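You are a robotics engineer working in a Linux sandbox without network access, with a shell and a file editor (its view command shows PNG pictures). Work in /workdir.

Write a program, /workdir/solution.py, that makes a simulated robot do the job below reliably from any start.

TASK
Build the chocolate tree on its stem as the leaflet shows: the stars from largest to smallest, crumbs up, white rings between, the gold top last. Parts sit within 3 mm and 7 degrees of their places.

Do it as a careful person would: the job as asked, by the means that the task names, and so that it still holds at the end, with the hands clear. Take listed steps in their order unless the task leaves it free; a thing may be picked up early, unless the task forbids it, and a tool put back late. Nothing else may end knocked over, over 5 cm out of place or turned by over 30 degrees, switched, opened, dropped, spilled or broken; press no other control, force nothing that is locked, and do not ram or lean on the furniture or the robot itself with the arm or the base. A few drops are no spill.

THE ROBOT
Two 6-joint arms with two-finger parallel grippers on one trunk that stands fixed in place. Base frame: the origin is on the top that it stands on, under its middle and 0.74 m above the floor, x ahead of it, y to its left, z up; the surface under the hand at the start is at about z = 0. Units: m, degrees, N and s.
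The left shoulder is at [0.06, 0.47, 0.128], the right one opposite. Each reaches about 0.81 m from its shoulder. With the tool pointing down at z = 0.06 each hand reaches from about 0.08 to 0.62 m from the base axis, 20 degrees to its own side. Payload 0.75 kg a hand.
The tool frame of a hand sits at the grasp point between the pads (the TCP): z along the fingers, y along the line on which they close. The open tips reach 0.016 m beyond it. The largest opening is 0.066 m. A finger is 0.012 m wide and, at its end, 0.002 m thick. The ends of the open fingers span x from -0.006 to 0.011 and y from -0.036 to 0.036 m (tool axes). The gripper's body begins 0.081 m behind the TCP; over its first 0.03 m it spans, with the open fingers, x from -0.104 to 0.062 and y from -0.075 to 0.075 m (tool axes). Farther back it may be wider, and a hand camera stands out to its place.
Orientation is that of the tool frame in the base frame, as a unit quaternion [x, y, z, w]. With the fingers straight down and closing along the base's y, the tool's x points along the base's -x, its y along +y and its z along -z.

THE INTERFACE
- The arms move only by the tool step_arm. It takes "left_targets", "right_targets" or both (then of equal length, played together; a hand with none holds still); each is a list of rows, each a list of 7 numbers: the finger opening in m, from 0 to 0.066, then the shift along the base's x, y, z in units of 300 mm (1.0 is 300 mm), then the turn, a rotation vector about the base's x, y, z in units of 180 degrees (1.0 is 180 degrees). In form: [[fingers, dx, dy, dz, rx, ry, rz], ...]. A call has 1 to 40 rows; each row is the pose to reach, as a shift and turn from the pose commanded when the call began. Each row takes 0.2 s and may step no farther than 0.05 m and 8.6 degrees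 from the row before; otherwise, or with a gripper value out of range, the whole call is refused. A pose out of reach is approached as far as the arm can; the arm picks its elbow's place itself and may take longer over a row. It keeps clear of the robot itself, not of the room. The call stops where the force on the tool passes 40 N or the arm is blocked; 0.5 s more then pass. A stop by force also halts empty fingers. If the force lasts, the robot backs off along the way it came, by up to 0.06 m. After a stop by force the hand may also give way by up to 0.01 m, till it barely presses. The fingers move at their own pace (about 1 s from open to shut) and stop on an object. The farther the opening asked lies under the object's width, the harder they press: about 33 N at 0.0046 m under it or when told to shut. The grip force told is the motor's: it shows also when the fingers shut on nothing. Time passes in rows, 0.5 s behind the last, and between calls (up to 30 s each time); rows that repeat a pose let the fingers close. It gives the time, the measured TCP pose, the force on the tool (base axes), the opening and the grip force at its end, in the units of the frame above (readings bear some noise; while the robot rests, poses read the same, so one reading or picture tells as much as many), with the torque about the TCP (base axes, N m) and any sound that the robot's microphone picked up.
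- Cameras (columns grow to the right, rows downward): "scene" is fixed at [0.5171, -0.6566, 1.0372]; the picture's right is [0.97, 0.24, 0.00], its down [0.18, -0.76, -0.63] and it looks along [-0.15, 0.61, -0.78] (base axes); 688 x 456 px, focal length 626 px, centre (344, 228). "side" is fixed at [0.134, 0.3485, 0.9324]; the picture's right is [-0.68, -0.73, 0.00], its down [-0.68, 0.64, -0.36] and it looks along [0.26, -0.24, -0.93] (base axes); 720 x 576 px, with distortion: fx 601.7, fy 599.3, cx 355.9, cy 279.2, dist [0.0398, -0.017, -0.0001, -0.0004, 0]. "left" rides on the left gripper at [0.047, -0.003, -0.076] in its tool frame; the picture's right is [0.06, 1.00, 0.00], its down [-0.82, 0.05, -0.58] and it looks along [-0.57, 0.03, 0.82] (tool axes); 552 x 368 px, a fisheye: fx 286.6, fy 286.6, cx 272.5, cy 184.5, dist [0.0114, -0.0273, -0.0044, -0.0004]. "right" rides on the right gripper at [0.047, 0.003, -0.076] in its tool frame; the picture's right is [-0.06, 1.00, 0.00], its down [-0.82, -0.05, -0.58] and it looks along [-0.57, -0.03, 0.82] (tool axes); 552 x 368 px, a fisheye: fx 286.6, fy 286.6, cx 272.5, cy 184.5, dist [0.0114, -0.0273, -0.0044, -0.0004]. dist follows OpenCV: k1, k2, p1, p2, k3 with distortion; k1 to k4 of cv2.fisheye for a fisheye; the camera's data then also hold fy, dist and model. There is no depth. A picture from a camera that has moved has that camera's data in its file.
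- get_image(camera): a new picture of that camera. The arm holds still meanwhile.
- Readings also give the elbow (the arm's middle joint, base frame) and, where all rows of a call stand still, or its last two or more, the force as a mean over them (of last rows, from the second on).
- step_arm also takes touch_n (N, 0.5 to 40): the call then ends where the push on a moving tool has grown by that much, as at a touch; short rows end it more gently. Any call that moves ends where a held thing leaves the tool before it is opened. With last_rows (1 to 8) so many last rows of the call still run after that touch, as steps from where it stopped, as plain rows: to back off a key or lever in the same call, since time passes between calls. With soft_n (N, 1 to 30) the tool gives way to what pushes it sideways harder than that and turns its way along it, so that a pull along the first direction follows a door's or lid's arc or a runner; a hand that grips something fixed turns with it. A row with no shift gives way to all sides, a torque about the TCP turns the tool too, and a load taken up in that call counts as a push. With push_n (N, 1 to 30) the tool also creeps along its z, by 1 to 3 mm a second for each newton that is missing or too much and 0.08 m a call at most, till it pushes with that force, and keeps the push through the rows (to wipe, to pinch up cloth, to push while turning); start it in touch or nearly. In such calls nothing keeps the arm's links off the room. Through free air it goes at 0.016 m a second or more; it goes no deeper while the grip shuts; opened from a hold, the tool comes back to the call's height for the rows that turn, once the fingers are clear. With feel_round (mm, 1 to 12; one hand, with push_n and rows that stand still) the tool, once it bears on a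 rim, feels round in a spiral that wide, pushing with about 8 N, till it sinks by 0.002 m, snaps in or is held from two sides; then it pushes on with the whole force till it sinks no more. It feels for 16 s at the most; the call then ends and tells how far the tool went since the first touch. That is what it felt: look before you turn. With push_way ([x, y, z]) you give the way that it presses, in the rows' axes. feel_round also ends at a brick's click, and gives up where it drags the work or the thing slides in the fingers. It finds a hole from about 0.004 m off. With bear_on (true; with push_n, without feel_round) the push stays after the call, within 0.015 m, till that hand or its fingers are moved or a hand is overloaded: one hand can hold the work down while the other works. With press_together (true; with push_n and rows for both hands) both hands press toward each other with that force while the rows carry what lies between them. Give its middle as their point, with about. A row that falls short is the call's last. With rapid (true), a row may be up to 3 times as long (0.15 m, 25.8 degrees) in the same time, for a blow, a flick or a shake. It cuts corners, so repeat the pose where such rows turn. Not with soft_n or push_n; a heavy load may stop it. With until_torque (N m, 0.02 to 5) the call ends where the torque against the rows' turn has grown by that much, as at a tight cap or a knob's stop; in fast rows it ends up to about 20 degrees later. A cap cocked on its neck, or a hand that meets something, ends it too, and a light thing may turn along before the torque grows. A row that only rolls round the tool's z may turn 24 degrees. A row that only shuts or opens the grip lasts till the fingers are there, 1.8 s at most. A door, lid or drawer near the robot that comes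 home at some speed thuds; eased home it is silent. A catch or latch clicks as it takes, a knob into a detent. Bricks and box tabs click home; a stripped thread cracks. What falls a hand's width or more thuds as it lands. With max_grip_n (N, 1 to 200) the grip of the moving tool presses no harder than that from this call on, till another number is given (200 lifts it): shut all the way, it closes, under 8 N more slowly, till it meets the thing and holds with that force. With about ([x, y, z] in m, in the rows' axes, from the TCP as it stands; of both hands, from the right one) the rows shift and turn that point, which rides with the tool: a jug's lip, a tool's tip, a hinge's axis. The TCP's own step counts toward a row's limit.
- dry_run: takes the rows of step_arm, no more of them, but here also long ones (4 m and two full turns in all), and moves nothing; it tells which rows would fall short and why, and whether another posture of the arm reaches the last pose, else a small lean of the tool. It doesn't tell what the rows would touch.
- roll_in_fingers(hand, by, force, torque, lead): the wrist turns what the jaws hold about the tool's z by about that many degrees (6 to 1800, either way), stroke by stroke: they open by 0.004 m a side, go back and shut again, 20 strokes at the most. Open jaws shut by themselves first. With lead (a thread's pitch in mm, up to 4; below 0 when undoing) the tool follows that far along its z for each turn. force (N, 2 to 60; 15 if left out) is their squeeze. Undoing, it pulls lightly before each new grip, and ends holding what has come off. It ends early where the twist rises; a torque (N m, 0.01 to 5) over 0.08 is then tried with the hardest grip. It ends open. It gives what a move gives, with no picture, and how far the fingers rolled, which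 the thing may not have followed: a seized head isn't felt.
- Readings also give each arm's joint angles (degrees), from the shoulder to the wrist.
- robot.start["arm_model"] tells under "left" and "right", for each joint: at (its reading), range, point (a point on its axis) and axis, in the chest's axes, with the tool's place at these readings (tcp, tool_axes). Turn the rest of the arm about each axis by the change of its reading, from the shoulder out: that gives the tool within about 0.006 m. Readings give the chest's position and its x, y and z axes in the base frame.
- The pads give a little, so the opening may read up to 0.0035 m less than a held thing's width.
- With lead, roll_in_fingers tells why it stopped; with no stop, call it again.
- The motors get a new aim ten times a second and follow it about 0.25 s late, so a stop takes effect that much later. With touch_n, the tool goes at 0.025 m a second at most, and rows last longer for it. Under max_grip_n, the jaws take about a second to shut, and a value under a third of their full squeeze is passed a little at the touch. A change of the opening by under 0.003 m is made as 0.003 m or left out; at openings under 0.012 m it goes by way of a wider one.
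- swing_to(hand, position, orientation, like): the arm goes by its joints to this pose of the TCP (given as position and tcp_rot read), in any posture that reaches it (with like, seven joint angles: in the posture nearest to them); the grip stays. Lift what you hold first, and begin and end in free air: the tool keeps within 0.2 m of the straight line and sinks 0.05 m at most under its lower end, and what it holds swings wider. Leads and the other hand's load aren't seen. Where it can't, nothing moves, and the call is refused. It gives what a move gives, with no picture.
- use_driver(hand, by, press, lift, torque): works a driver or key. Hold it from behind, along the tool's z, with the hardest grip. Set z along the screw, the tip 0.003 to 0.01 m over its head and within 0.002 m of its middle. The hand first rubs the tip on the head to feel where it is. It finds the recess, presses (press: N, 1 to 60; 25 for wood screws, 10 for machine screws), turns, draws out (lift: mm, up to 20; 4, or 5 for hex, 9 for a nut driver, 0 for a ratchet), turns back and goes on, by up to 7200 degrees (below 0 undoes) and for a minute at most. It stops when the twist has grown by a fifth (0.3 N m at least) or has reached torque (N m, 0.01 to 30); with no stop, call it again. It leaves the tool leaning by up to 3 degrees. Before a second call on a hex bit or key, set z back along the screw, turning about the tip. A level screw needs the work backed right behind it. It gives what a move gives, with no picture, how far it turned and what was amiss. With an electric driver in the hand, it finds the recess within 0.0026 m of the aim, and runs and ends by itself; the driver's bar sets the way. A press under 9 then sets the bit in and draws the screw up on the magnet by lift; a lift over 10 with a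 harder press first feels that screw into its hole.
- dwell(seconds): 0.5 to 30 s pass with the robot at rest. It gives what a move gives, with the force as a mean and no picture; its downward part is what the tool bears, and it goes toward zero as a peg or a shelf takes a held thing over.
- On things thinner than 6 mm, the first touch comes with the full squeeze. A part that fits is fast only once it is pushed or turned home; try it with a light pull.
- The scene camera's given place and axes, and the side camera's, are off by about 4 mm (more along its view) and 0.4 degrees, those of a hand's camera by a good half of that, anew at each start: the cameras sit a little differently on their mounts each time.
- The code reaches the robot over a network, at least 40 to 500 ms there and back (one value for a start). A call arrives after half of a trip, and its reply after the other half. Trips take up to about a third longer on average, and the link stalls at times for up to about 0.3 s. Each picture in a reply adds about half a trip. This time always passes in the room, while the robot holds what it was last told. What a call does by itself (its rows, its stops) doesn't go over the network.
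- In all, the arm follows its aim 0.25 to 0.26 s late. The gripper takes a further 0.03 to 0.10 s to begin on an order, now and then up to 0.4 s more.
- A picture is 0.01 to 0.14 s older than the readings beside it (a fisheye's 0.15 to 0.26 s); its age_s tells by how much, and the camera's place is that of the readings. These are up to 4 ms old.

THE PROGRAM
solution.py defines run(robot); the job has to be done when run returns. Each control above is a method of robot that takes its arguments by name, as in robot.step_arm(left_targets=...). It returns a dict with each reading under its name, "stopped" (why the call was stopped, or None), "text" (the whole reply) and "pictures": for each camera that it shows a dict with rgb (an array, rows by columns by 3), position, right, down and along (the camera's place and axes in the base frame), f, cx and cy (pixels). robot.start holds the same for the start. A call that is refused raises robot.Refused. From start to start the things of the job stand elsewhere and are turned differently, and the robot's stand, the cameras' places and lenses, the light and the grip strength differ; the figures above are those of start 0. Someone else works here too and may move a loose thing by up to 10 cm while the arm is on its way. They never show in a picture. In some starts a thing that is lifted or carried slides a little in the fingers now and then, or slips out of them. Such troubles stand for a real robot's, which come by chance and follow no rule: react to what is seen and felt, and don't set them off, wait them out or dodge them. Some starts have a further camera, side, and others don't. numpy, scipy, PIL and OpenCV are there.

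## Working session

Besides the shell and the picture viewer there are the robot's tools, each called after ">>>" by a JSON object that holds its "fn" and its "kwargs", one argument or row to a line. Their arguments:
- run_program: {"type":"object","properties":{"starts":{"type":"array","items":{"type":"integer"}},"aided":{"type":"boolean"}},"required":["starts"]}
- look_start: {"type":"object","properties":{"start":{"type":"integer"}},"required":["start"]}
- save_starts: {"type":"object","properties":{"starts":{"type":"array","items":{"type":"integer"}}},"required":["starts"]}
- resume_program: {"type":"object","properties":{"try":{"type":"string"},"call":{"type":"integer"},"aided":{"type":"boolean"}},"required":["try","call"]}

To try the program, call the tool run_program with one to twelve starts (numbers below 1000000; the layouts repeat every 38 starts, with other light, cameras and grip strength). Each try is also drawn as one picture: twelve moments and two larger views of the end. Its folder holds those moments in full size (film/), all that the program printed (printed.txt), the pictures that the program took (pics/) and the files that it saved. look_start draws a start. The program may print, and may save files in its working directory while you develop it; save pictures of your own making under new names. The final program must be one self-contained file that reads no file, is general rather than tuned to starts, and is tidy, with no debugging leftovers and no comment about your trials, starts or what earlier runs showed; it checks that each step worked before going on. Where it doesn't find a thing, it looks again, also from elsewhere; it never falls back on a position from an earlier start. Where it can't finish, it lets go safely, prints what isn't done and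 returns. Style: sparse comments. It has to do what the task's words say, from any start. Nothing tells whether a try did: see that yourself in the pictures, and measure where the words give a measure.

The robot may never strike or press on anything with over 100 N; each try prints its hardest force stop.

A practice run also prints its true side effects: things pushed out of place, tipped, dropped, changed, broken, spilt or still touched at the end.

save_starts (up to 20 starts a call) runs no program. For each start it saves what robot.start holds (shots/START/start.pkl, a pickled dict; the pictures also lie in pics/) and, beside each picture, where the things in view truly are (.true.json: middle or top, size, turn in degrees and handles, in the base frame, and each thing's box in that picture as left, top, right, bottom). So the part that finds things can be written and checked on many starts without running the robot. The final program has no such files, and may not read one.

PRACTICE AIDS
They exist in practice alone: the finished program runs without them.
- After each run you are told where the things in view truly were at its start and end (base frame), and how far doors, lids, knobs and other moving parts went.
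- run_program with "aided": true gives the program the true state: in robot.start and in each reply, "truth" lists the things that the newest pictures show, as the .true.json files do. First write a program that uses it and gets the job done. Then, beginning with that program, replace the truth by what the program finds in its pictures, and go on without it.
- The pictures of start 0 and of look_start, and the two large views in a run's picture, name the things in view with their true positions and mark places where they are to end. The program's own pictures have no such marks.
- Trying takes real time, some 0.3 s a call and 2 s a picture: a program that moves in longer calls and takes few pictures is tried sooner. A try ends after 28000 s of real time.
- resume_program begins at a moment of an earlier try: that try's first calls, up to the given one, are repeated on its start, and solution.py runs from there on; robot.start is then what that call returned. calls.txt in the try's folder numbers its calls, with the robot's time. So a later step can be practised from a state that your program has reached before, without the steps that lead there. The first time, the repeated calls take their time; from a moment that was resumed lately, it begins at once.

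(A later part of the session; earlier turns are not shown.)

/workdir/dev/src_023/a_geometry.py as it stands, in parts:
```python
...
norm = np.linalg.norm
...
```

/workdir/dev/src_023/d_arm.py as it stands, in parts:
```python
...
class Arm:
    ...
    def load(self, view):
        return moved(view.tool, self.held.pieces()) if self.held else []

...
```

>>> {"fn": "run_program", "kwargs": {
  "starts": [176,177,178,179,180,181,182,183,184,185,188,189]
}}

```text
start 176: the program ran to its end; ended at 990 s after 524 calls; force stops 0; side effects: none; picture: runs/024_start176/film.png
truly, at the start (base frame, m): chocolate tree stem middle [0.334, 0.131, 0.073], turned -69.0 degrees; largest chocolate star middle [0.247, 0.299, 0.006], turned -93.0 degrees; white chocolate ring middle [0.338, 0.273, 0.006], turned -76.0 degrees; large chocolate star middle [0.268, -0.025, 0.006], turned -176.0 degrees; white chocolate ring middle [0.356, -0.005, 0.006], turned -71.0 degrees; medium chocolate star middle [0.234, 0.456, 0.006], turned -61.0 degrees; white chocolate ring middle [0.392, 0.289, 0.006], turned 125.0 degrees; small chocolate star middle [0.264, -0.159, 0.006], turned -50.0 degrees; white chocolate ring middle [0.381, -0.052, 0.006], turned -91.0 degrees; smallest chocolate star middle [0.485, 0.415, 0.006], turned -107.0 degrees; gold tree top middle [0.397, -0.163, 0.026], turned 11.0 degrees; tree leaflet middle [0.593, 0.085, 0.133], turned -102.0 degrees
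truly, at the end (base frame, m): chocolate tree stem middle [0.333, 0.131, 0.073], turned -69.0 degrees; largest chocolate star middle [0.333, 0.132, 0.036], turned -129.0 degrees; white chocolate ring middle [0.333, 0.132, 0.07], turned -85.0 degrees; large chocolate star middle [0.333, 0.132, 0.059], turned -158.0 degrees; white chocolate ring middle [0.334, 0.132, 0.093], turned -93.0 degrees; medium chocolate star middle [0.333, 0.132, 0.081], turned -8.0 degrees; white chocolate ring middle [0.333, 0.132, 0.047], turned 95.0 degrees; small chocolate star middle [0.333, 0.131, 0.104], turned 21.0 degrees; white chocolate ring middle [0.333, 0.131, 0.116], turned -99.0 degrees; smallest chocolate star middle [0.333, 0.131, 0.127], turned 171.0 degrees; gold tree top middle [0.333, 0.131, 0.158], turned 112.0 degrees

start 177: the program ran to its end; ended at 960 s after 482 calls; force stops 0; side effects: none; picture: runs/024_start177/film.png
truly, at the start (base frame, m): chocolate tree stem middle [0.172, -0.001, 0.073], turned -80.0 degrees; largest chocolate star middle [0.18, 0.15, 0.006], turned -90.0 degrees; white chocolate ring middle [0.271, 0.138, 0.006], turned 55.0 degrees; large chocolate star middle [0.198, -0.168, 0.006], turned -75.0 degrees; white chocolate ring middle [0.316, -0.027, 0.006], turned -70.0 degrees; medium chocolate star middle [0.144, 0.311, 0.006], turned -94.0 degrees; white chocolate ring middle [0.286, 0.082, 0.006], turned -102.0 degrees; small chocolate star middle [0.083, -0.228, 0.006], turned -50.0 degrees; white chocolate ring middle [0.31, -0.099, 0.006], turned -65.0 degrees; smallest chocolate star middle [0.369, 0.26, 0.006], turned -22.0 degrees; gold tree top middle [0.207, -0.329, 0.026], turned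 -148.0 degrees; tree leaflet middle [0.503, -0.095, 0.133], turned -107.0 degrees
truly, at the end (base frame, m): chocolate tree stem middle [0.172, -0.002, 0.073], turned -80.0 degrees; largest chocolate star middle [0.172, -0.002, 0.036], turned -80.0 degrees; white chocolate ring middle [0.171, -0.001, 0.093], turned 74.0 degrees; large chocolate star middle [0.171, -0.002, 0.059], turned -50.0 degrees; white chocolate ring middle [0.172, -0.001, 0.047], turned -76.0 degrees; medium chocolate star middle [0.172, -0.001, 0.081], turned -20.0 degrees; white chocolate ring middle [0.172, -0.001, 0.116], turned -83.0 degrees; small chocolate star middle [0.172, -0.001, 0.104], turned 10.0 degrees; white chocolate ring middle [0.172, -0.002, 0.07], turned -66.0 degrees; smallest chocolate star middle [0.172, -0.001, 0.127], turned -140.0 degrees; gold tree top middle [0.172, -0.001, 0.158], turned -80.0 degrees; cereal bowl middle [0.56, 0.51, 0.034], turned -90.0 degrees; tree leaflet middle [0.503, -0.095, 0.133], turned -107.0 degrees; pie dish middle [0.51, -0.53, 0.023], turned -90.0 degrees

start 178: the program ran to its end; ended at 1210 s after 579 calls; force stops 0; side effects: none; picture: runs/024_start178/film.png
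truly, at the start (base frame, m): chocolate tree stem middle [0.276, -0.078, 0.073], turned -87.0 degrees; largest chocolate star middle [0.194, 0.088, 0.006], turned -100.0 degrees; white chocolate ring middle [0.397, 0.045, 0.006], turned -125.0 degrees; large chocolate star middle [0.288, -0.219, 0.006], turned -79.0 degrees; white chocolate ring middle [0.421, -0.111, 0.006], turned -109.0 degrees; medium chocolate star middle [0.239, 0.269, 0.006], turned -81.0 degrees; white chocolate ring middle [0.309, 0.114, 0.006], turned 145.0 degrees; small chocolate star middle [0.16, -0.208, 0.006], turned 24.0 degrees; white chocolate ring middle [0.419, -0.178, 0.006], turned -103.0 degrees; smallest chocolate star middle [0.354, 0.192, 0.006], turned -67.0 degrees; gold tree top middle [0.335, -0.31, 0.026], turned -12.0 degrees; tree leaflet middle [0.596, -0.066, 0.133], turned -102.0 degrees
truly, at the end (base frame, m): chocolate tree stem middle [0.275, -0.078, 0.073], turned -87.0 degrees; largest chocolate star middle [0.275, -0.078, 0.036], turned -147.0 degrees; white chocolate ring middle [0.275, -0.078, 0.116], turned -155.0 degrees; large chocolate star middle [0.276, -0.078, 0.059], turned -60.0 degrees; white chocolate ring middle [0.276, -0.078, 0.047], turned -143.0 degrees; medium chocolate star middle [0.276, -0.078, 0.081], turned -145.0 degrees; white chocolate ring middle [0.276, -0.078, 0.093], turned 72.0 degrees; small chocolate star middle [0.276, -0.078, 0.104], turned 2.0 degrees; white chocolate ring middle [0.276, -0.078, 0.07], turned 155.0 degrees; smallest chocolate star middle [0.275, -0.078, 0.127], turned -28.0 degrees; gold tree top middle [0.275, -0.078, 0.158], turned 92.0 degrees

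start 179: the program ran to its end; ended at 1163 s after 573 calls; force stops 0; side effects: none; picture: runs/024_start179/film.png
truly, at the start (base frame, m): chocolate tree stem middle [0.327, 0.084, 0.073], turned 77.0 degrees; largest chocolate star middle [0.253, 0.247, 0.006], turned -78.0 degrees; white chocolate ring middle [0.355, 0.228, 0.006], turned -84.0 degrees; large chocolate star middle [0.156, -0.032, 0.006], turned -78.0 degrees; white chocolate ring middle [0.329, -0.074, 0.006], turned -105.0 degrees; medium chocolate star middle [0.26, 0.435, 0.006], turned -35.0 degrees; white chocolate ring middle [0.503, 0.248, 0.006], turned -67.0 degrees; small chocolate star middle [0.266, -0.213, 0.006], turned -26.0 degrees; white chocolate ring middle [0.393, -0.091, 0.006], turned -126.0 degrees; smallest chocolate star middle [0.48, 0.379, 0.006], turned -134.0 degrees; gold tree top middle [0.254, -0.093, 0.026], turned -106.0 degrees; tree leaflet middle [0.595, -0.046, 0.133], turned -72.0 degrees
truly, at the end (base frame, m): chocolate tree stem middle [0.327, 0.084, 0.073], turned 77.0 degrees; largest chocolate star middle [0.327, 0.084, 0.036], turned -103.0 degrees; white chocolate ring middle [0.327, 0.085, 0.047], turned -109.0 degrees; large chocolate star middle [0.327, 0.085, 0.059], turned -13.0 degrees; white chocolate ring middle [0.327, 0.085, 0.116], turned -49.0 degrees; medium chocolate star middle [0.326, 0.085, 0.081], turned -43.0 degrees; white chocolate ring middle [0.327, 0.084, 0.07], turned -151.0 degrees; small chocolate star middle [0.327, 0.085, 0.104], turned -73.0 degrees; white chocolate ring middle [0.327, 0.085, 0.093], turned -69.0 degrees; smallest chocolate star middle [0.327, 0.085, 0.127],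 turned 137.0 degrees; gold tree top middle [0.327, 0.084, 0.158], turned -102.0 degrees

start 180: the program ran to its end; ended at 1596 s after 671 calls; force stops 0; side effects: none; picture: runs/024_start180/film.png
truly, at the start (base frame, m): chocolate tree stem middle [0.332, 0.092, 0.073], turned -87.0 degrees; largest chocolate star middle [0.165, 0.183, 0.006], turned -93.0 degrees; white chocolate ring middle [0.268, 0.219, 0.006], turned -56.0 degrees; large chocolate star middle [0.143, -0.011, 0.006], turned -113.0 degrees; white chocolate ring middle [0.4, -0.031, 0.006], turned 148.0 degrees; medium chocolate star middle [0.152, 0.341, 0.006], turned -27.0 degrees; white chocolate ring middle [0.399, 0.282, 0.006], turned -42.0 degrees; small chocolate star middle [0.305, -0.153, 0.006], turned 95.0 degrees; white chocolate ring middle [0.347, -0.021, 0.006], turned -106.0 degrees; smallest chocolate star middle [0.392, 0.433, 0.006], turned -27.0 degrees; gold tree top middle [0.411, -0.207, 0.026], turned -62.0 degrees; tree leaflet middle [0.602, 0.085, 0.133], turned -73.0 degrees
truly, at the end (base frame, m): chocolate tree stem middle [0.332, 0.092, 0.073], turned -87.0 degrees; largest chocolate star middle [0.332, 0.092, 0.036], turned -27.0 degrees; white chocolate ring middle [0.332, 0.092, 0.047], turned -63.0 degrees; large chocolate star middle [0.332, 0.092, 0.059], turned -56.0 degrees; white chocolate ring middle [0.332, 0.092, 0.093], turned -104.0 degrees; medium chocolate star middle [0.332, 0.092, 0.081], turned 34.0 degrees; white chocolate ring middle [0.332, 0.092, 0.07], turned -121.0 degrees; small chocolate star middle [0.332, 0.092, 0.104], turned -177.0 degrees; white chocolate ring middle [0.332, 0.092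, 0.116], turned -57.0 degrees; smallest chocolate star middle [0.332, 0.092, 0.127], turned -27.0 degrees; gold tree top middle [0.332, 0.092, 0.158], turned -86.0 degrees

start 181: the program ran to its end; ended at 1105 s after 545 calls; force stops 0; side effects: none; picture: runs/024_start181/film.png
truly, at the start (base frame, m): chocolate tree stem middle [0.28, 0.12, 0.073], turned -93.0 degrees; largest chocolate star middle [0.219, 0.295, 0.006], turned -113.0 degrees; white chocolate ring middle [0.431, 0.229, 0.006], turned -121.0 degrees; large chocolate star middle [0.143, 0.031, 0.006], turned -92.0 degrees; white chocolate ring middle [0.426, 0.076, 0.006], turned -54.0 degrees; medium chocolate star middle [0.225, 0.489, 0.006], turned -68.0 degrees; white chocolate ring middle [0.34, 0.316, 0.006], turned -74.0 degrees; small chocolate star middle [0.099, -0.16, 0.006], turned -34.0 degrees; white chocolate ring middle [0.361, -0.066, 0.006], turned -111.0 degrees; smallest chocolate star middle [0.425, 0.449, 0.006], turned -171.0 degrees; gold tree top middle [0.24, -0.129, 0.026], turned -87.0 degrees; tree leaflet middle [0.606, 0.259, 0.133], turned -88.0 degrees; pie dish middle [0.56, -0.38, 0.023], turned -90.0 degrees
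truly, at the end (base frame, m): chocolate tree stem middle [0.28, 0.12, 0.073], turned -93.0 degrees; largest chocolate star middle [0.28, 0.12, 0.036], turned -153.0 degrees; white chocolate ring middle [0.28, 0.121, 0.07], turned -128.0 degrees; large chocolate star middle [0.28, 0.121, 0.059], turned -63.0 degrees; medium chocolate star middle [0.28, 0.121, 0.081], turned 147.0 degrees; white chocolate ring middle [0.28, 0.12, 0.047], turned -100.0 degrees; small chocolate star middle [0.28, 0.121, 0.104], turned -63.0 degrees; white chocolate ring middle [0.279, 0.12, 0.116], turned -118.0 degrees; smallest chocolate star middle [0.28, 0.121, 0.127], turned 87.0 degrees; gold tree top middle [0.28, 0.12, 0.158], turned -92.0 degrees; pie dish middle [0.56, -0.38, 0.023], turned -90.0 degrees; tree leaflet middle [0.606, 0.259, 0.133], turned -88.0 degrees

start 182: the program ran to its end; ended at 944 s after 450 calls; force stops 0; side effects: none; picture: runs/024_start182/film.png
truly, at the start (base frame, m): chocolate tree stem middle [0.226, 0.04, 0.073], turned -87.0 degrees; largest chocolate star middle [0.155, 0.201, 0.006], turned 15.0 degrees; white chocolate ring middle [0.309, 0.152, 0.006], turned -150.0 degrees; large chocolate star middle [0.173, -0.109, 0.006], turned 178.0 degrees; white chocolate ring middle [0.352, 0.031, 0.006], turned 127.0 degrees; medium chocolate star middle [0.19, 0.34, 0.006], turned 163.0 degrees; white chocolate ring middle [0.311, 0.226, 0.006], turned -98.0 degrees; small chocolate star middle [0.13, -0.221, 0.006], turned 113.0 degrees; white chocolate ring middle [0.228, -0.206, 0.006], turned -120.0 degrees; smallest chocolate star middle [0.299, 0.314, 0.006], turned 85.0 degrees; gold tree top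 middle [0.248, -0.307, 0.026], turned 139.0 degrees; tree leaflet middle [0.489, 0.045, 0.133], turned -88.0 degrees; pie dish middle [0.51, -0.48, 0.023], turned -90.0 degrees
truly, at the end (base frame, m): chocolate tree stem middle [0.226, 0.04, 0.073], turned -87.0 degrees; largest chocolate star middle [0.225, 0.04, 0.036], turned -26.0 degrees; white chocolate ring middle [0.226, 0.04, 0.07], turned -139.0 degrees; large chocolate star middle [0.225, 0.04, 0.059], turned -177.0 degrees; white chocolate ring middle [0.226, 0.039, 0.116], turned -161.0 degrees; medium chocolate star middle [0.225, 0.04, 0.081], turned 33.0 degrees; white chocolate ring middle [0.226, 0.04, 0.047], turned -108.0 degrees; small chocolate star middle [0.226, 0.039, 0.104], turned 123.0 degrees; white chocolate ring middle [0.226, 0.04, 0.093], turned -106.0 degrees; smallest chocolate star middle [0.225, 0.04, 0.127], turned -27.0 degrees; gold tree top middle [0.225, 0.04, 0.158], turned -87.0 degrees; pie dish middle [0.51, -0.48, 0.023], turned -90.0 degrees; cereal bowl middle [0.56, 0.56, 0.034], turned -90.0 degrees

start 183: the program ran to its end; ended at 1008 s after 497 calls; force stops 0; side effects: none; picture: runs/024_start183/film.png
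truly, at the start (base frame, m): chocolate tree stem middle [0.293, 0.041, 0.073], turned -82.0 degrees; largest chocolate star middle [0.136, 0.135, 0.006], turned -84.0 degrees; white chocolate ring middle [0.32, 0.159, 0.006], turned 145.0 degrees; large chocolate star middle [0.224, -0.111, 0.006], turned -97.0 degrees; white chocolate ring middle [0.364, -0.089, 0.006], turned -124.0 degrees; medium chocolate star middle [0.11, 0.32, 0.006], turned -89.0 degrees; white chocolate ring middle [0.285, 0.267, 0.006], turned -91.0 degrees; small chocolate star middle [0.143, -0.26, 0.006], turned -18.0 degrees; white chocolate ring middle [0.309, -0.1, 0.006], turned 68.0 degrees; smallest chocolate star middle [0.304, 0.335, 0.006], turned -9.0 degrees; gold tree top middle [0.231, -0.264, 0.026], turned -103.0 degrees; tree leaflet middle [0.531, -0.035, 0.133], turned -85.0 degrees; pie dish middle [0.56, -0.48, 0.023], turned -90.0 degrees
truly, at the end (base frame, m): chocolate tree stem middle [0.293, 0.041, 0.073], turned -82.0 degrees; largest chocolate star middle [0.293, 0.041, 0.036], turned -141.0 degrees; white chocolate ring middle [0.293, 0.041, 0.047], turned 142.0 degrees; large chocolate star middle [0.293, 0.041, 0.059], turned -111.0 degrees; white chocolate ring middle [0.293, 0.041, 0.116], turned -106.0 degrees; medium chocolate star middle [0.293, 0.041, 0.081], turned 159.0 degrees; white chocolate ring middle [0.293, 0.041, 0.07], turned -51.0 degrees; small chocolate star middle [0.293, 0.041, 0.104], turned 8.0 degrees; white chocolate ring middle [0.293, 0.041, 0.093], turned 86.0 degrees; smallest chocolate star middle [0.293, 0.041, 0.127], turned -82.0 degrees; gold tree top middle [0.293, 0.041, 0.158], turned -82.0 degrees; pie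 dish middle [0.56, -0.48, 0.023], turned -90.0 degrees

start 184: the program ran to its end; ended at 970 s after 470 calls; force stops 0; side effects: none; picture: runs/024_start184/film.png
truly, at the start (base frame, m): chocolate tree stem middle [0.234, 0.02, 0.073], turned -90.0 degrees; largest chocolate star middle [0.206, 0.176, 0.006], turned -103.0 degrees; white chocolate ring middle [0.362, 0.126, 0.006], turned -84.0 degrees; large chocolate star middle [0.214, -0.133, 0.006], turned -46.0 degrees; white chocolate ring middle [0.372, -0.097, 0.006], turned -61.0 degrees; medium chocolate star middle [0.153, 0.322, 0.006], turned -46.0 degrees; white chocolate ring middle [0.36, 0.205, 0.006], turned -92.0 degrees; small chocolate star middle [0.241, -0.279, 0.006], turned 164.0 degrees; white chocolate ring middle [0.312, -0.141, 0.006], turned -94.0 degrees; smallest chocolate star middle [0.306, 0.325, 0.006], turned -50.0 degrees; gold tree top middle [0.353, -0.237, 0.026], turned -56.0 degrees; tree leaflet middle [0.548, 0.001, 0.133], turned -95.0 degrees
truly, at the end (base frame, m): chocolate tree stem middle [0.234, 0.02, 0.073], turned -90.0 degrees; largest chocolate star middle [0.234, 0.02, 0.036], turned -149.0 degrees; white chocolate ring middle [0.234, 0.02, 0.07], turned -93.0 degrees; large chocolate star middle [0.234, 0.021, 0.059], turned -59.0 degrees; white chocolate ring middle [0.234, 0.021, 0.116], turned -31.0 degrees; medium chocolate star middle [0.234, 0.02, 0.081], turned 30.0 degrees; white chocolate ring middle [0.234, 0.02, 0.047], turned -98.0 degrees; small chocolate star middle [0.234, 0.021, 0.104], turned -60.0 degrees; white chocolate ring middle [0.234, 0.02, 0.093], turned 175.0 degrees; smallest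 chocolate star middle [0.234, 0.02, 0.127], turned -30.0 degrees; gold tree top middle [0.234, 0.021, 0.158], turned -90.0 degrees; pie dish middle [0.56, -0.48, 0.023], turned -90.0 degrees

start 185: the program ran to its end; ended at 1050 s after 516 calls; force stops 0; side effects: none; picture: runs/024_start185/film.png
truly, at the start (base frame, m): chocolate tree stem middle [0.221, 0.082, 0.073], turned -101.0 degrees; largest chocolate star middle [0.234, 0.247, 0.006], turned -90.0 degrees; white chocolate ring middle [0.375, 0.103, 0.006], turned 171.0 degrees; large chocolate star middle [0.175, -0.078, 0.006], turned -81.0 degrees; white chocolate ring middle [0.373, 0.034, 0.006], turned -64.0 degrees; medium chocolate star middle [0.227, 0.398, 0.006], turned -76.0 degrees; white chocolate ring middle [0.436, 0.236, 0.006], turned -73.0 degrees; small chocolate star middle [0.234, -0.242, 0.006], turned -45.0 degrees; white chocolate ring middle [0.418, -0.097, 0.006], turned -118.0 degrees; smallest chocolate star middle [0.413, 0.33, 0.006], turned 18.0 degrees; gold tree top middle [0.385, -0.178, 0.026], turned -99.0 degrees; tree leaflet middle [0.595, 0.116, 0.133], turned -92.0 degrees
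truly, at the end (base frame, m): chocolate tree stem middle [0.221, 0.082, 0.073], turned -101.0 degrees; largest chocolate star middle [0.221, 0.082, 0.036], turned -103.0 degrees; white chocolate ring middle [0.22, 0.082, 0.047], turned 165.0 degrees; large chocolate star middle [0.221, 0.083, 0.059], turned -71.0 degrees; white chocolate ring middle [0.22, 0.082, 0.093], turned -67.0 degrees; medium chocolate star middle [0.221, 0.082, 0.081], turned 19.0 degrees; white chocolate ring middle [0.22, 0.082, 0.07], turned -77.0 degrees; small chocolate star middle [0.22, 0.082, 0.104], turned -131.0 degrees; white chocolate ring middle [0.22, 0.082, 0.116], turned -60.0 degrees; smallest chocolate star middle [0.22, 0.082, 0.127], turned 18.0 degrees; gold tree top middle [0.22, 0.082, 0.158], turned -101.0 degrees; pie dish middle [0.56, -0.43, 0.023], turned -90.0 degrees

start 188: the program ran to its end; ended at 1179 s after 575 calls; force stops 0; side effects: none; picture: runs/024_start188/film.png
truly, at the start (base frame, m): chocolate tree stem middle [0.286, 0.038, 0.073], turned -107.0 degrees; largest chocolate star middle [0.119, 0.095, 0.006], turned -74.0 degrees; white chocolate ring middle [0.409, 0.142, 0.006], turned -77.0 degrees; large chocolate star middle [0.225, -0.12, 0.006], turned -77.0 degrees; white chocolate ring middle [0.354, -0.101, 0.006], turned 169.0 degrees; medium chocolate star middle [0.157, 0.297, 0.006], turned -77.0 degrees; white chocolate ring middle [0.327, 0.263, 0.006], turned 73.0 degrees; small chocolate star middle [0.115, -0.239, 0.006], turned 96.0 degrees; white chocolate ring middle [0.401, -0.154, 0.006], turned -115.0 degrees; smallest chocolate star middle [0.257, 0.275, 0.006], turned -43.0 degrees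; gold tree top middle [0.373, -0.223, 0.026], turned -51.0 degrees; tree leaflet middle [0.568, 0.005, 0.133], turned -97.0 degrees; pie dish middle [0.56, -0.48, 0.023], turned -90.0 degrees
truly, at the end (base frame, m): chocolate tree stem middle [0.284, 0.04, 0.073], turned -107.0 degrees; largest chocolate star middle [0.284, 0.04, 0.036], turned 12.0 degrees; white chocolate ring middle [0.284, 0.041, 0.07], turned -43.0 degrees; large chocolate star middle [0.285, 0.041, 0.059], turned -76.0 degrees; white chocolate ring middle [0.284, 0.041, 0.093], turned -156.0 degrees; medium chocolate star middle [0.284, 0.04, 0.081], turned 13.0 degrees; white chocolate ring middle [0.284, 0.041, 0.047], turned 100.0 degrees; small chocolate star middle [0.284, 0.041, 0.104], turned 44.0 degrees; white chocolate ring middle [0.285, 0.041, 0.116], turned -83.0 degrees; smallest chocolate star middle [0.285, 0.041, 0.127], turned -107.0 degrees; gold tree top middle [0.284, 0.04, 0.158], turned -107.0 degrees; pie dish middle [0.56, -0.48, 0.023], turned -90.0 degrees

start 189: the program ran to its end; ended at 949 s after 485 calls; force stops 0; side effects: none; picture: runs/024_start189/film.png
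truly, at the start (base frame, m): chocolate tree stem middle [0.257, 0.033, 0.073], turned -84.0 degrees; largest chocolate star middle [0.311, 0.196, 0.006], turned -90.0 degrees; white chocolate ring middle [0.397, 0.125, 0.006], turned -156.0 degrees; large chocolate star middle [0.288, -0.115, 0.006], turned 105.0 degrees; white chocolate ring middle [0.418, -0.024, 0.006], turned -87.0 degrees; medium chocolate star middle [0.169, 0.242, 0.006], turned -109.0 degrees; white chocolate ring middle [0.307, 0.306, 0.006], turned -105.0 degrees; small chocolate star middle [0.263, -0.286, 0.006], turned 128.0 degrees; white chocolate ring middle [0.425, -0.112, 0.006], turned -63.0 degrees; smallest chocolate star middle [0.458, 0.333, 0.006], turned -33.0 degrees; gold tree top middle [0.411, -0.222, 0.026], turned -124.0 degrees; tree leaflet middle [0.584, -0.052, 0.133], turned -95.0 degrees
truly, at the end (base frame, m): chocolate tree stem middle [0.257, 0.033, 0.073], turned -84.0 degrees; largest chocolate star middle [0.257, 0.033, 0.036], turned -144.0 degrees; white chocolate ring middle [0.257, 0.033, 0.047], turned -176.0 degrees; large chocolate star middle [0.257, 0.033, 0.059], turned 126.0 degrees; white chocolate ring middle [0.257, 0.033, 0.116], turned -56.0 degrees; medium chocolate star middle [0.257, 0.033, 0.081], turned -144.0 degrees; white chocolate ring middle [0.257, 0.033, 0.07], turned -129.0 degrees; small chocolate star middle [0.257, 0.032, 0.104], turned 127.0 degrees; white chocolate ring middle [0.257, 0.033, 0.093], turned -29.0 degrees; smallest chocolate star middle [0.257, 0.033, 0.127], turned -84.0 degrees; gold tree top middle [0.257, 0.032, 0.158], turned -85.0 degrees
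```

```bash
cd /workdir/dev; cat ../runs/024_start176/pics/007_right.json; cat ../runs/024_start*/printed.txt | head; cat pics.py
```

```text
{"position": [0.2429, -0.3909, 0.3816], "right": [-0.998, 0.0575, -0.0261], "down": [0.0411, 0.9055, 0.4224], "along": [0.0479, 0.4205, -0.9061], "f": 286.6, "cx": 272.5, "cy": 184.5, "fy": 286.6, "dist": [0.0114, -0.0273, -0.0044, -0.0004], "model": "fisheye", "age_s": 0.219}import sys,glob,cv2,numpy as np
run,t0,t1=sys.argv[1],float(sys.argv[2]),float(sys.argv[3]); W=int(sys.argv[4]) if len(sys.argv)>4 else 276
d=f'/workdir/runs/{run}'
calls=[l.split() for l in open(d+'/calls.txt') if l.split() and l.split()[0].isdigit()]
imgs=[(int(c[0]),float(c[1])) for c in calls if c[3]=='get_image']
files=sorted((f for f in glob.glob(d+'/pics/*.png') if not f.split('/')[-1].startswith('000_')),key=lambda f:int(f.split('/')[-1].split('_')[0]))
print(len(imgs),len(files))
out=[]
for (c,t),f in zip(imgs,files):
    if t0<=t<=t1:
        im=cv2.resize(cv2.imread(f),(W,W*2//3),interpolation=cv2.INTER_AREA); im=np.uint8(255*(im/255.)**.75)
        cv2.putText(im,f'{c} {t:.0f}s {f.split("_")[-1][0]}',(2,14),0,.5,(0,255,255),1,cv2.LINE_AA); out.append(im)
n=1932//W
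while len(out)%n: out.append(out[0]*0)
cv2.imwrite('v.jpg',np.vstack([np.hstack(out[i:i+n]) for i in range(0,len(out),n)]),[1,88])
```

```bash
cd /workdir/dev; cat > fin.py <<'EOF'
"""For final-build runs: the views after each star went on, and the times of surveys."""
import sys,glob,json,cv2,numpy as np
rows=[]
for d in sorted(glob.glob(f'/workdir/runs/{sys.argv[1]}_start*')):
    calls=[l.split() for l in open(d+'/calls.txt') if l.split() and l.split()[0].isdigit()]
    imgs=[(int(c[0]),float(c[1])) for c in calls if c[3]=='get_image']
    files=sorted((f for f in glob.glob(d+'/pics/*.png') if not f.split('/')[-1].startswith('000_')),key=lambda f:int(f.split('/')[-1].split('_')[0]))
    J=[json.load(open(f[:-3]+'json')) for f in files]
    def hit(j):
        r=np.array(j['along'])*np.cos(.262)-np.array(j['down'])*np.sin(.262); p=np.array(j['position']); return (p+r*(.05-p[2])/r[2])[:2],p[2],j['along'][2]
    h0,z0,a0=hit(J[-1])
    sel=[k for k,j in enumerate(J) if k>=14 and np.linalg.norm(hit(j)[0]-h0)<.11 and abs(hit(j)[1]-z0)<.012 and abs(hit(j)[2]-a0)<.035 and imgs[k][1]>190
         and k+1<len(J) and 0<J[k]['position'][2]-J[k-1]['position'][2] or k==len(J)-1]
    high=[k for k,j in enumerate(J) if j['position'][2]>.35 and imgs[k][1]>190]
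    surveys=[imgs[k] for k in high if k-1 not in high]
    print(d[-12:],'pics',len(files),len(imgs),'stack views',len(sel),'surveys at',surveys)
    row=[]
    for k in sel[-10:][::2]:
        im=cv2.imread(files[k]); x,y=276,122; r=78
        im=cv2.resize(im[y-r:y+r,x-r:x+r],(200,200),interpolation=cv2.INTER_CUBIC); im=np.uint8(255*(im/255.)**.6)
        cv2.putText(im,d.split('start')[1]+' %d'%imgs[k][0],(2,14),0,.5,(0,255,255),1); row.append(im)
    while len(row)<5: row.append(row[0]*0)
    rows.append(np.hstack(row))
while len(rows)%2: rows.append(rows[0]*0)
h=len(rows)//2
cv2.imwrite('v.jpg',np.hstack([np.vstack(rows[:h]),np.vstack(rows[h:])]),[1,92])
EOF
python3 fin.py 024
```

```text
024_start176 pics 133 133 stack views 10 surveys at []
024_start177 pics 126 126 stack views 10 surveys at [(161, 359.1)]
024_start178 pics 147 147 stack views 9 surveys at [(321, 669.8)]
024_start179 pics 144 144 stack views 10 surveys at []
024_start180 pics 162 162 stack views 10 surveys at [(329, 785.7), (529, 1242.3)]
024_start181 pics 136 136 stack views 10 surveys at []
024_start182 pics 119 119 stack views 10 surveys at []
024_start183 pics 129 129 stack views 10 surveys at []
024_start184 pics 123 123 stack views 5 surveys at []
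024_start185 pics 131 131 stack views 10 surveys at []
024_start188 pics 148 148 stack views 7 surveys at [(84, 231.4), (528, 1076.7)]
024_start189 pics 128 128 stack views 6 surveys at []
```

```bash
cd /workdir/dev; sed -i 's/-z0)<.012/-z0)<.025/; s/-a0)<.035/-a0)<.08/' fin.py; python3 fin.py 024
```

```text
024_start176 pics 133 133 stack views 12 surveys at []
024_start177 pics 126 126 stack views 11 surveys at [(161, 359.1)]
024_start178 pics 147 147 stack views 11 surveys at [(321, 669.8)]
024_start179 pics 144 144 stack views 12 surveys at []
024_start180 pics 162 162 stack views 12 surveys at [(329, 785.7), (529, 1242.3)]
024_start181 pics 136 136 stack views 13 surveys at []
024_start182 pics 119 119 stack views 11 surveys at []
024_start183 pics 129 129 stack views 12 surveys at []
024_start184 pics 123 123 stack views 10 surveys at []
024_start185 pics 131 131 stack views 12 surveys at []
024_start188 pics 148 148 stack views 11 surveys at [(84, 231.4), (528, 1076.7)]
024_start189 pics 128 128 stack views 6 surveys at []
```

```bash
cd /workdir/dev; python3 - <<'EOF'
s=open('fin.py').read()
a=s.index("    sel=[k for"); b=s.index("    high=[")
s=s[:a]+"""    Z=[j['position'][2] for j in J]
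    sel=[k for k in range(20,len(J)) if .265<Z[k]<.325 and Z[k-1]<Z[k]-.01 and Z[k-1]<Z[k-2]-.001 and Z[k-2]<Z[k-3]+.004 and Z[k-3]<.33 and imgs[k][1]-imgs[k-1][1]<25]
"""+s[b:]
open('fin.py','w').write(s)
EOF
python3 fin.py 024
```

```text
024_start176 pics 133 133 stack views 11 surveys at []
024_start177 pics 126 126 stack views 11 surveys at [(161, 359.1)]
024_start178 pics 147 147 stack views 11 surveys at [(321, 669.8)]
024_start179 pics 144 144 stack views 11 surveys at []
024_start180 pics 162 162 stack views 10 surveys at [(329, 785.7), (529, 1242.3)]
024_start181 pics 136 136 stack views 11 surveys at []
024_start182 pics 119 119 stack views 10 surveys at []
024_start183 pics 129 129 stack views 11 surveys at []
024_start184 pics 123 123 stack views 11 surveys at []
024_start185 pics 131 131 stack views 11 surveys at []
024_start188 pics 148 148 stack views 11 surveys at [(84, 231.4), (528, 1076.7)]
024_start189 pics 128 128 stack views 11 surveys at []
```

```bash
cd /workdir/dev; sed -i 's/sel\[-10:\]\[::2\]/sel[:10:2]/' fin.py; python3 fin.py 024 >/dev/null
```

```text
(no output)
```

View /workdir/dev/v.jpg

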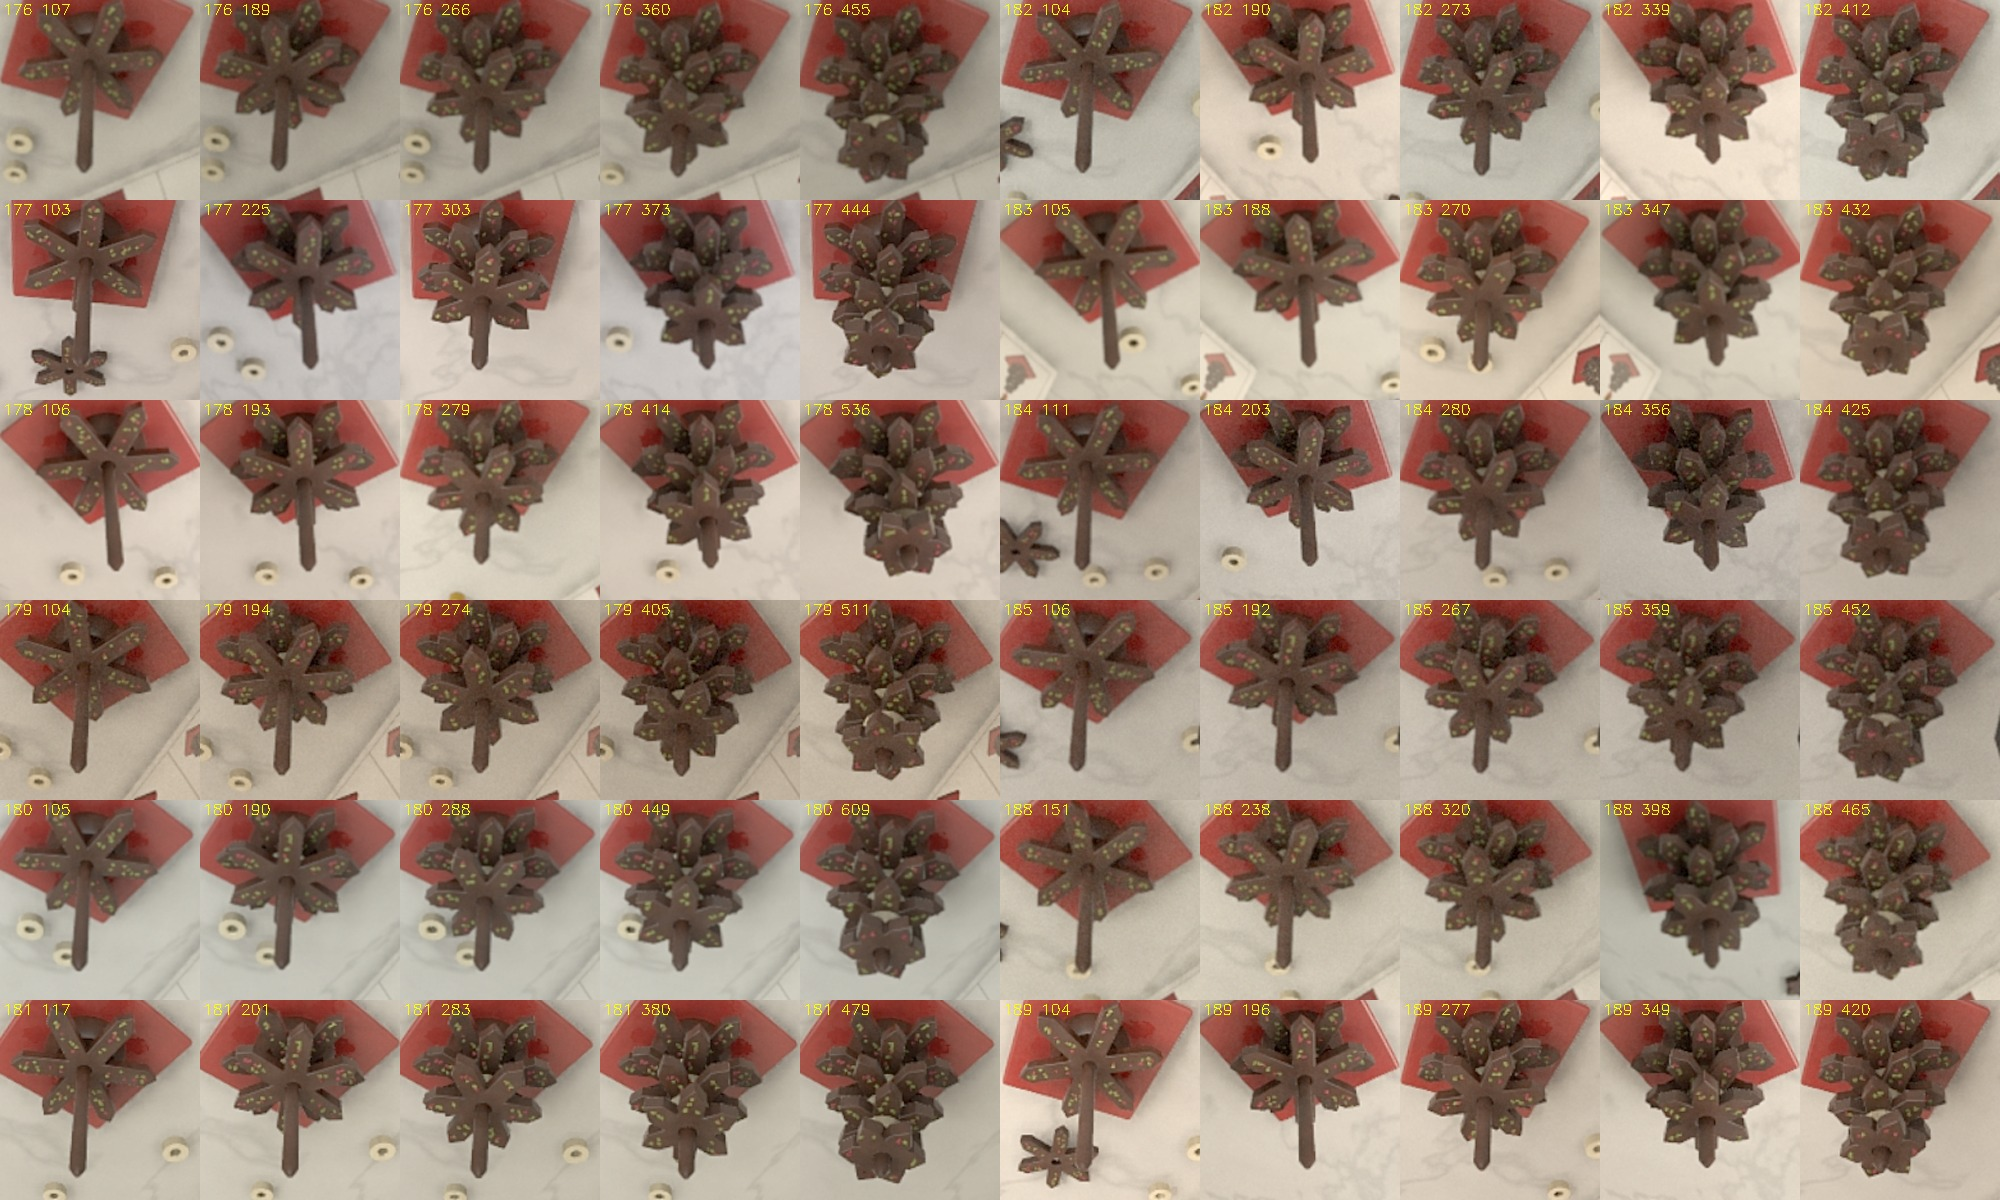

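```bash
cd /workdir/dev; cat > why.py <<'EOF'
"""The hand pictures just before each survey of final-build runs."""
import sys,glob,json,cv2,numpy as np
rows=[]; W=330
for d in sorted(glob.glob(f'/workdir/runs/{sys.argv[1]}_start*')):
    calls=[l.split() for l in open(d+'/calls.txt') if l.split() and l.split()[0].isdigit()]
    imgs=[(int(c[0]),float(c[1])) for c in calls if c[3]=='get_image']
    files=sorted((f for f in glob.glob(d+'/pics/*.png') if not f.split('/')[-1].startswith('000_')),key=lambda f:int(f.split('/')[-1].split('_')[0]))
    Z=[json.load(open(f[:-3]+'json'))['position'][2] for f in files]
    high=[k for k,z in enumerate(Z) if z>.35 and imgs[k][1]>190]
    for k in high:
        if k-1 in high: continue
        e=k
        while e in high: e+=1
        row=[]
        for j in [k-4,k-3,k-2,k-1,k,min(e,len(Z)-1)]:
            im=cv2.resize(cv2.imread(files[j]),(W,W*2//3),interpolation=cv2.INTER_AREA); im=np.uint8(255*(im/255.)**.75)
            cv2.putText(im,f'{d.split("start")[1]} c{imgs[j][0]} {imgs[j][1]:.0f}s {files[j].split("_")[-1][0]}',(2,14),0,.5,(0,255,255),1,cv2.LINE_AA); row.append(im)
        rows.append(np.hstack(row))
print(len(rows)); cv2.imwrite('v.jpg',np.vstack(rows),[1,88])
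EOF
python3 why.py 024
```

```text
6
```

View /workdir/dev/v.jpg

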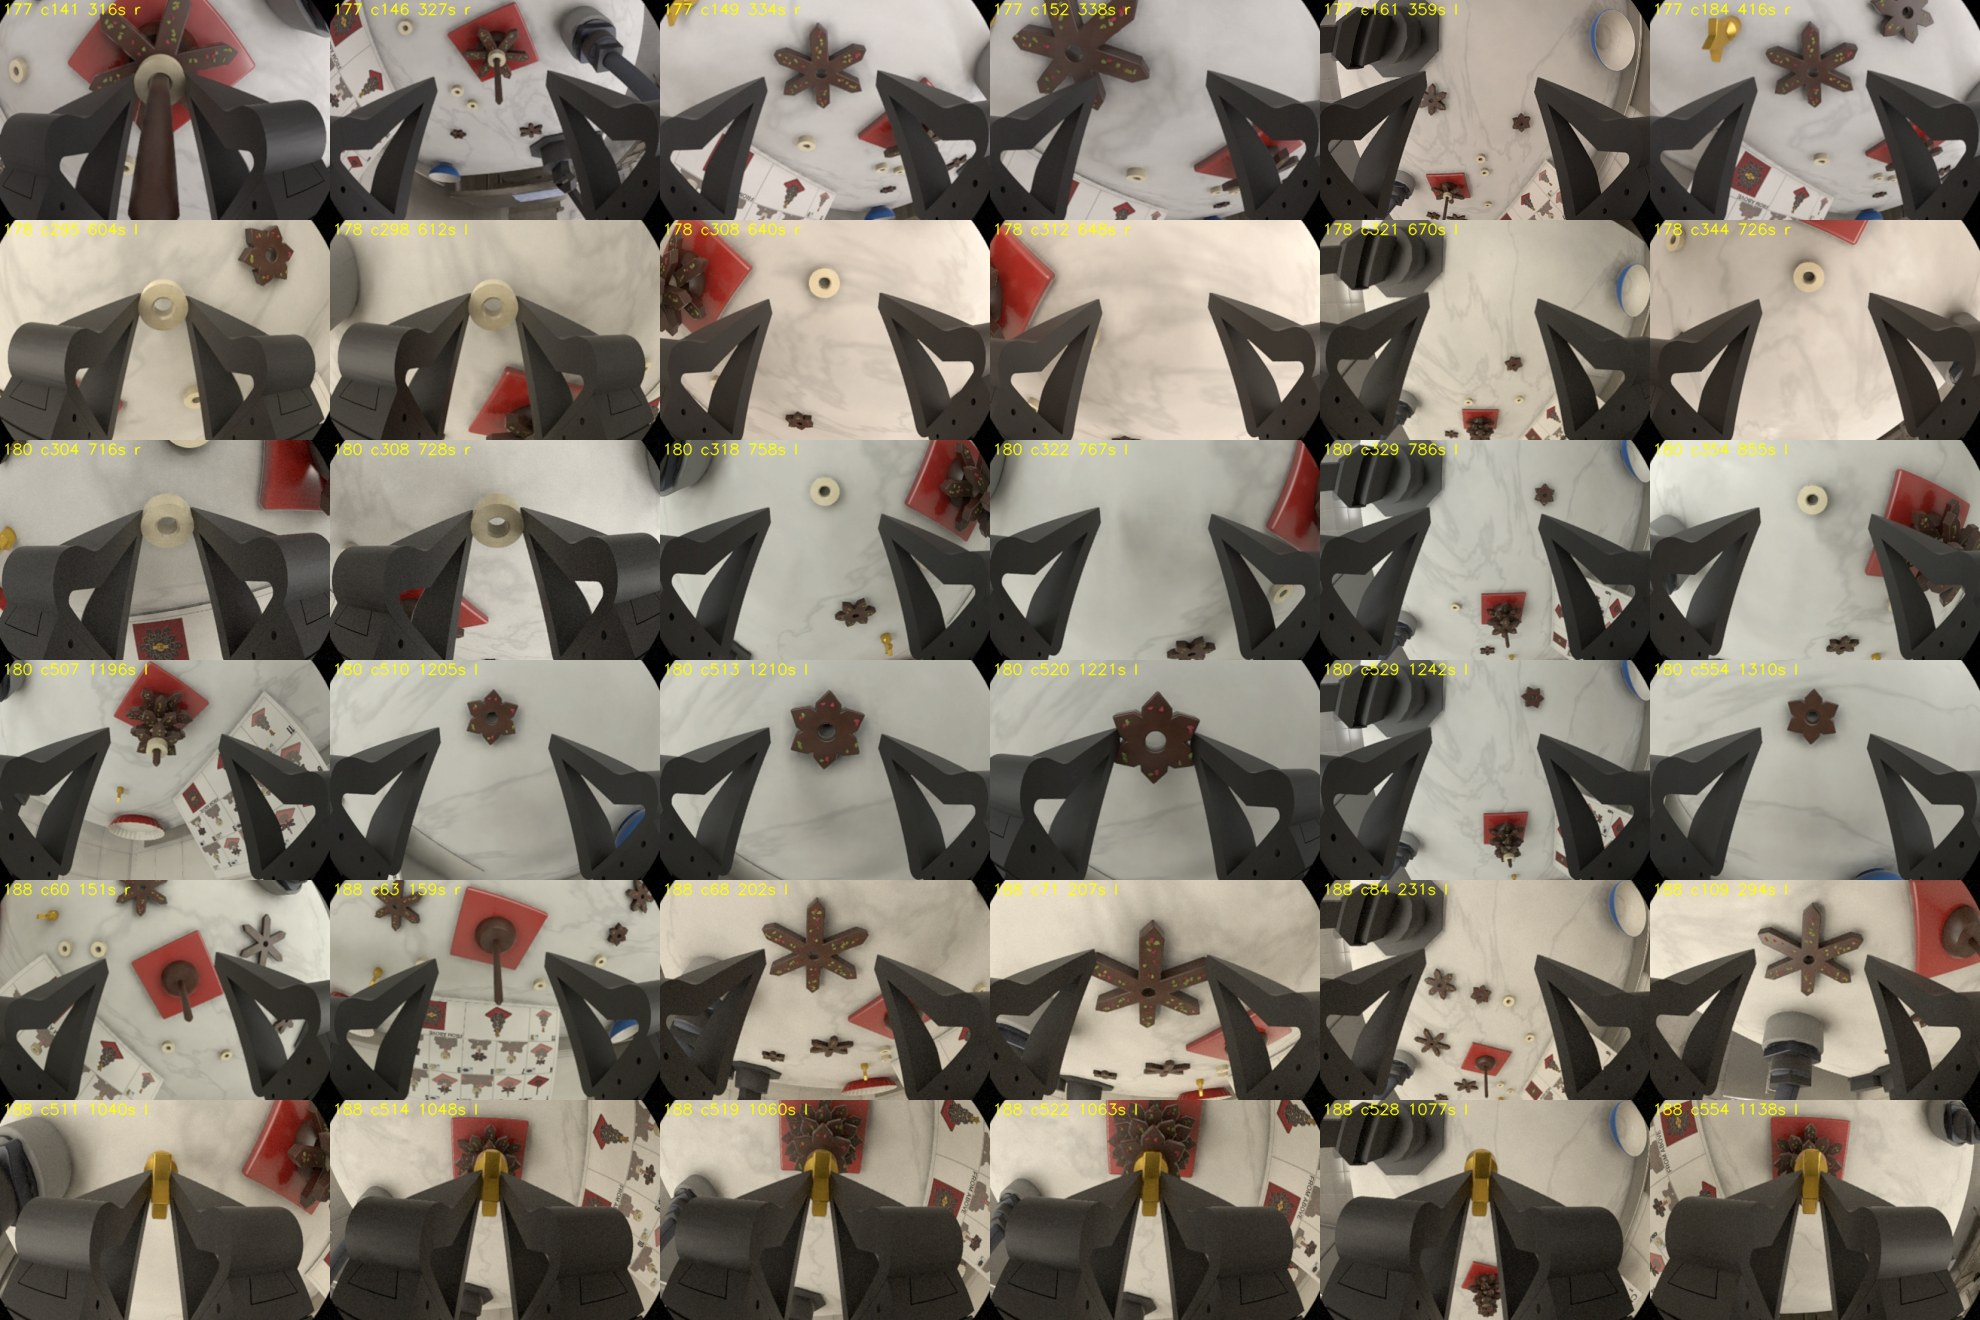

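```bash
cd /workdir/dev; cat crop.py; sed -n '68,86p;511,530p;552,576p' ../runs/024_start188/calls.txt | tr '\n' ';'; python3 - <<'EOF'
import glob,json
d='/workdir/runs/024_start188'
calls=[l.split() for l in open(d+'/calls.txt') if l.split() and l.split()[0].isdigit()]
imgs=[(int(c[0]),float(c[1])) for c in calls if c[3]=='get_image']
files=sorted((f for f in glob.glob(d+'/pics/*.png') if not f.split('/')[-1].startswith('000_')),key=lambda f:int(f.split('/')[-1].split('_')[0]))
for (c,t),f in zip(imgs,files):
    if 505<c<524 or c>550: j=json.load(open(f[:-3]+'json')); print(c,t,j['position'],j['along'])
EOF
```

```text
import sys,glob,cv2,numpy as np
run=sys.argv[1]; want=[int(a) for a in sys.argv[2:]]
d=f'/workdir/runs/{run}'
calls=[l.split() for l in open(d+'/calls.txt') if l.split() and l.split()[0].isdigit()]
imgs=[(int(c[0]),float(c[1])) for c in calls if c[3]=='get_image']
files=sorted((f for f in glob.glob(d+'/pics/*.png') if not f.split('/')[-1].startswith('000_')),key=lambda f:int(f.split('/')[-1].split('_')[0]))
out=[]
for (c,t),f in zip(imgs,files):
    if c in want:
        im=cv2.resize(cv2.imread(f)[60:368,192:352],None,fx=2.2,fy=2.2,interpolation=cv2.INTER_CUBIC); im=np.uint8(255*(im/255.)**.55)
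        cv2.putText(im,f'{c} {t:.0f}s',(2,14),0,.5,(0,255,255),1,cv2.LINE_AA); out.append(im)
n=5
while len(out)%n: out.append(out[0]*0)
cv2.imwrite('v.jpg',np.vstack([np.hstack(out[i:i+n]) for i in range(0,len(out),n)]),[1,88])
68 202.1 s get_image;69 204.0 s step_arm;70 206.4 s step_arm;71 206.6 s get_image;72 208.1 s step_arm;73 209.7 s step_arm;74 210.9 s step_arm;75 212.2 s step_arm;76 214.4 s step_arm;77 215.8 s step_arm;78 220.5 s step_arm;79 221.9 s step_arm;80 223.6 s step_arm;81 224.6 s step_arm;82 228.8 s step_arm;83 231.3 s step_arm;84 231.4 s get_image;85 234.1 s step_arm;86 236.8 s step_arm;511 1040.0 s get_image;512 1044.6 s step_arm;513 1047.6 s step_arm;514 1047.7 s get_image;515 1049.9 s step_arm;516 1053.0 s step_arm;517 1056.2 s step_arm;518 1059.5 s step_arm;519 1059.6 s get_image;520 1061.4 s step_arm;521 1062.6 s step_arm;522 1062.7 s get_image;523 1066.2 s step_arm;524 1067.8 s step_arm;525 1069.2 s step_arm;526 1073.9 s step_arm;527 1076.5 s step_arm;528 1076.7 s get_image;529 1079.4 s step_arm;530 1082.0 s step_arm;552 1133.8 s step_arm;553 1137.5 s step_arm;554 1137.6 s get_image;555 1139.9 s step_arm;556 1143.4 s step_arm;557 1146.4 s step_arm;558 1146.5 s get_image;559 1148.3 s step_arm;560 1148.5 s get_image;561 1150.1 s step_arm;562 1151.4 s step_arm;563 1151.5 s get_image;564 1153.4 s step_arm;565 1154.8 s step_arm;566 1161.4 s step_arm;567 1163.5 s step_arm;568 1166.1 s step_arm;569 1166.2 s get_image;570 1168.4 s step_arm;571 1169.5 s step_arm;572 1171.1 s step_arm;573 1172.1 s step_arm;574 1176.2 s step_arm;575 1178.8 s step_arm;511 1040.0 [0.1333, 0.0478, 0.146] [0.0012, -0.5528, -0.8333]
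514 1047.7 [0.3118, 0.1401, 0.3009] [-0.1686, -0.6158, -0.7697]
519 1059.6 [0.2999, 0.0901, 0.2683] [-0.1868, -0.5922, -0.7838]
522 1062.7 [0.2997, 0.0891, 0.251] [-0.1877, -0.591, -0.7846]
554 1137.6 [0.2648, -0.04, 0.2986] [0.0691, 0.5491, -0.8329]
558 1146.5 [0.2778, -0.001, 0.2775] [0.0721, 0.5673, -0.8204]
560 1148.5 [0.2786, -0.0018, 0.2615] [0.0693, 0.5697, -0.8189]
563 1151.5 [0.2787, -0.002, 0.2567] [0.0693, 0.5705, -0.8184]
569 1166.2 [0.2054, 0.1885, 0.2859] [0.3699, -0.677, -0.6362]
```

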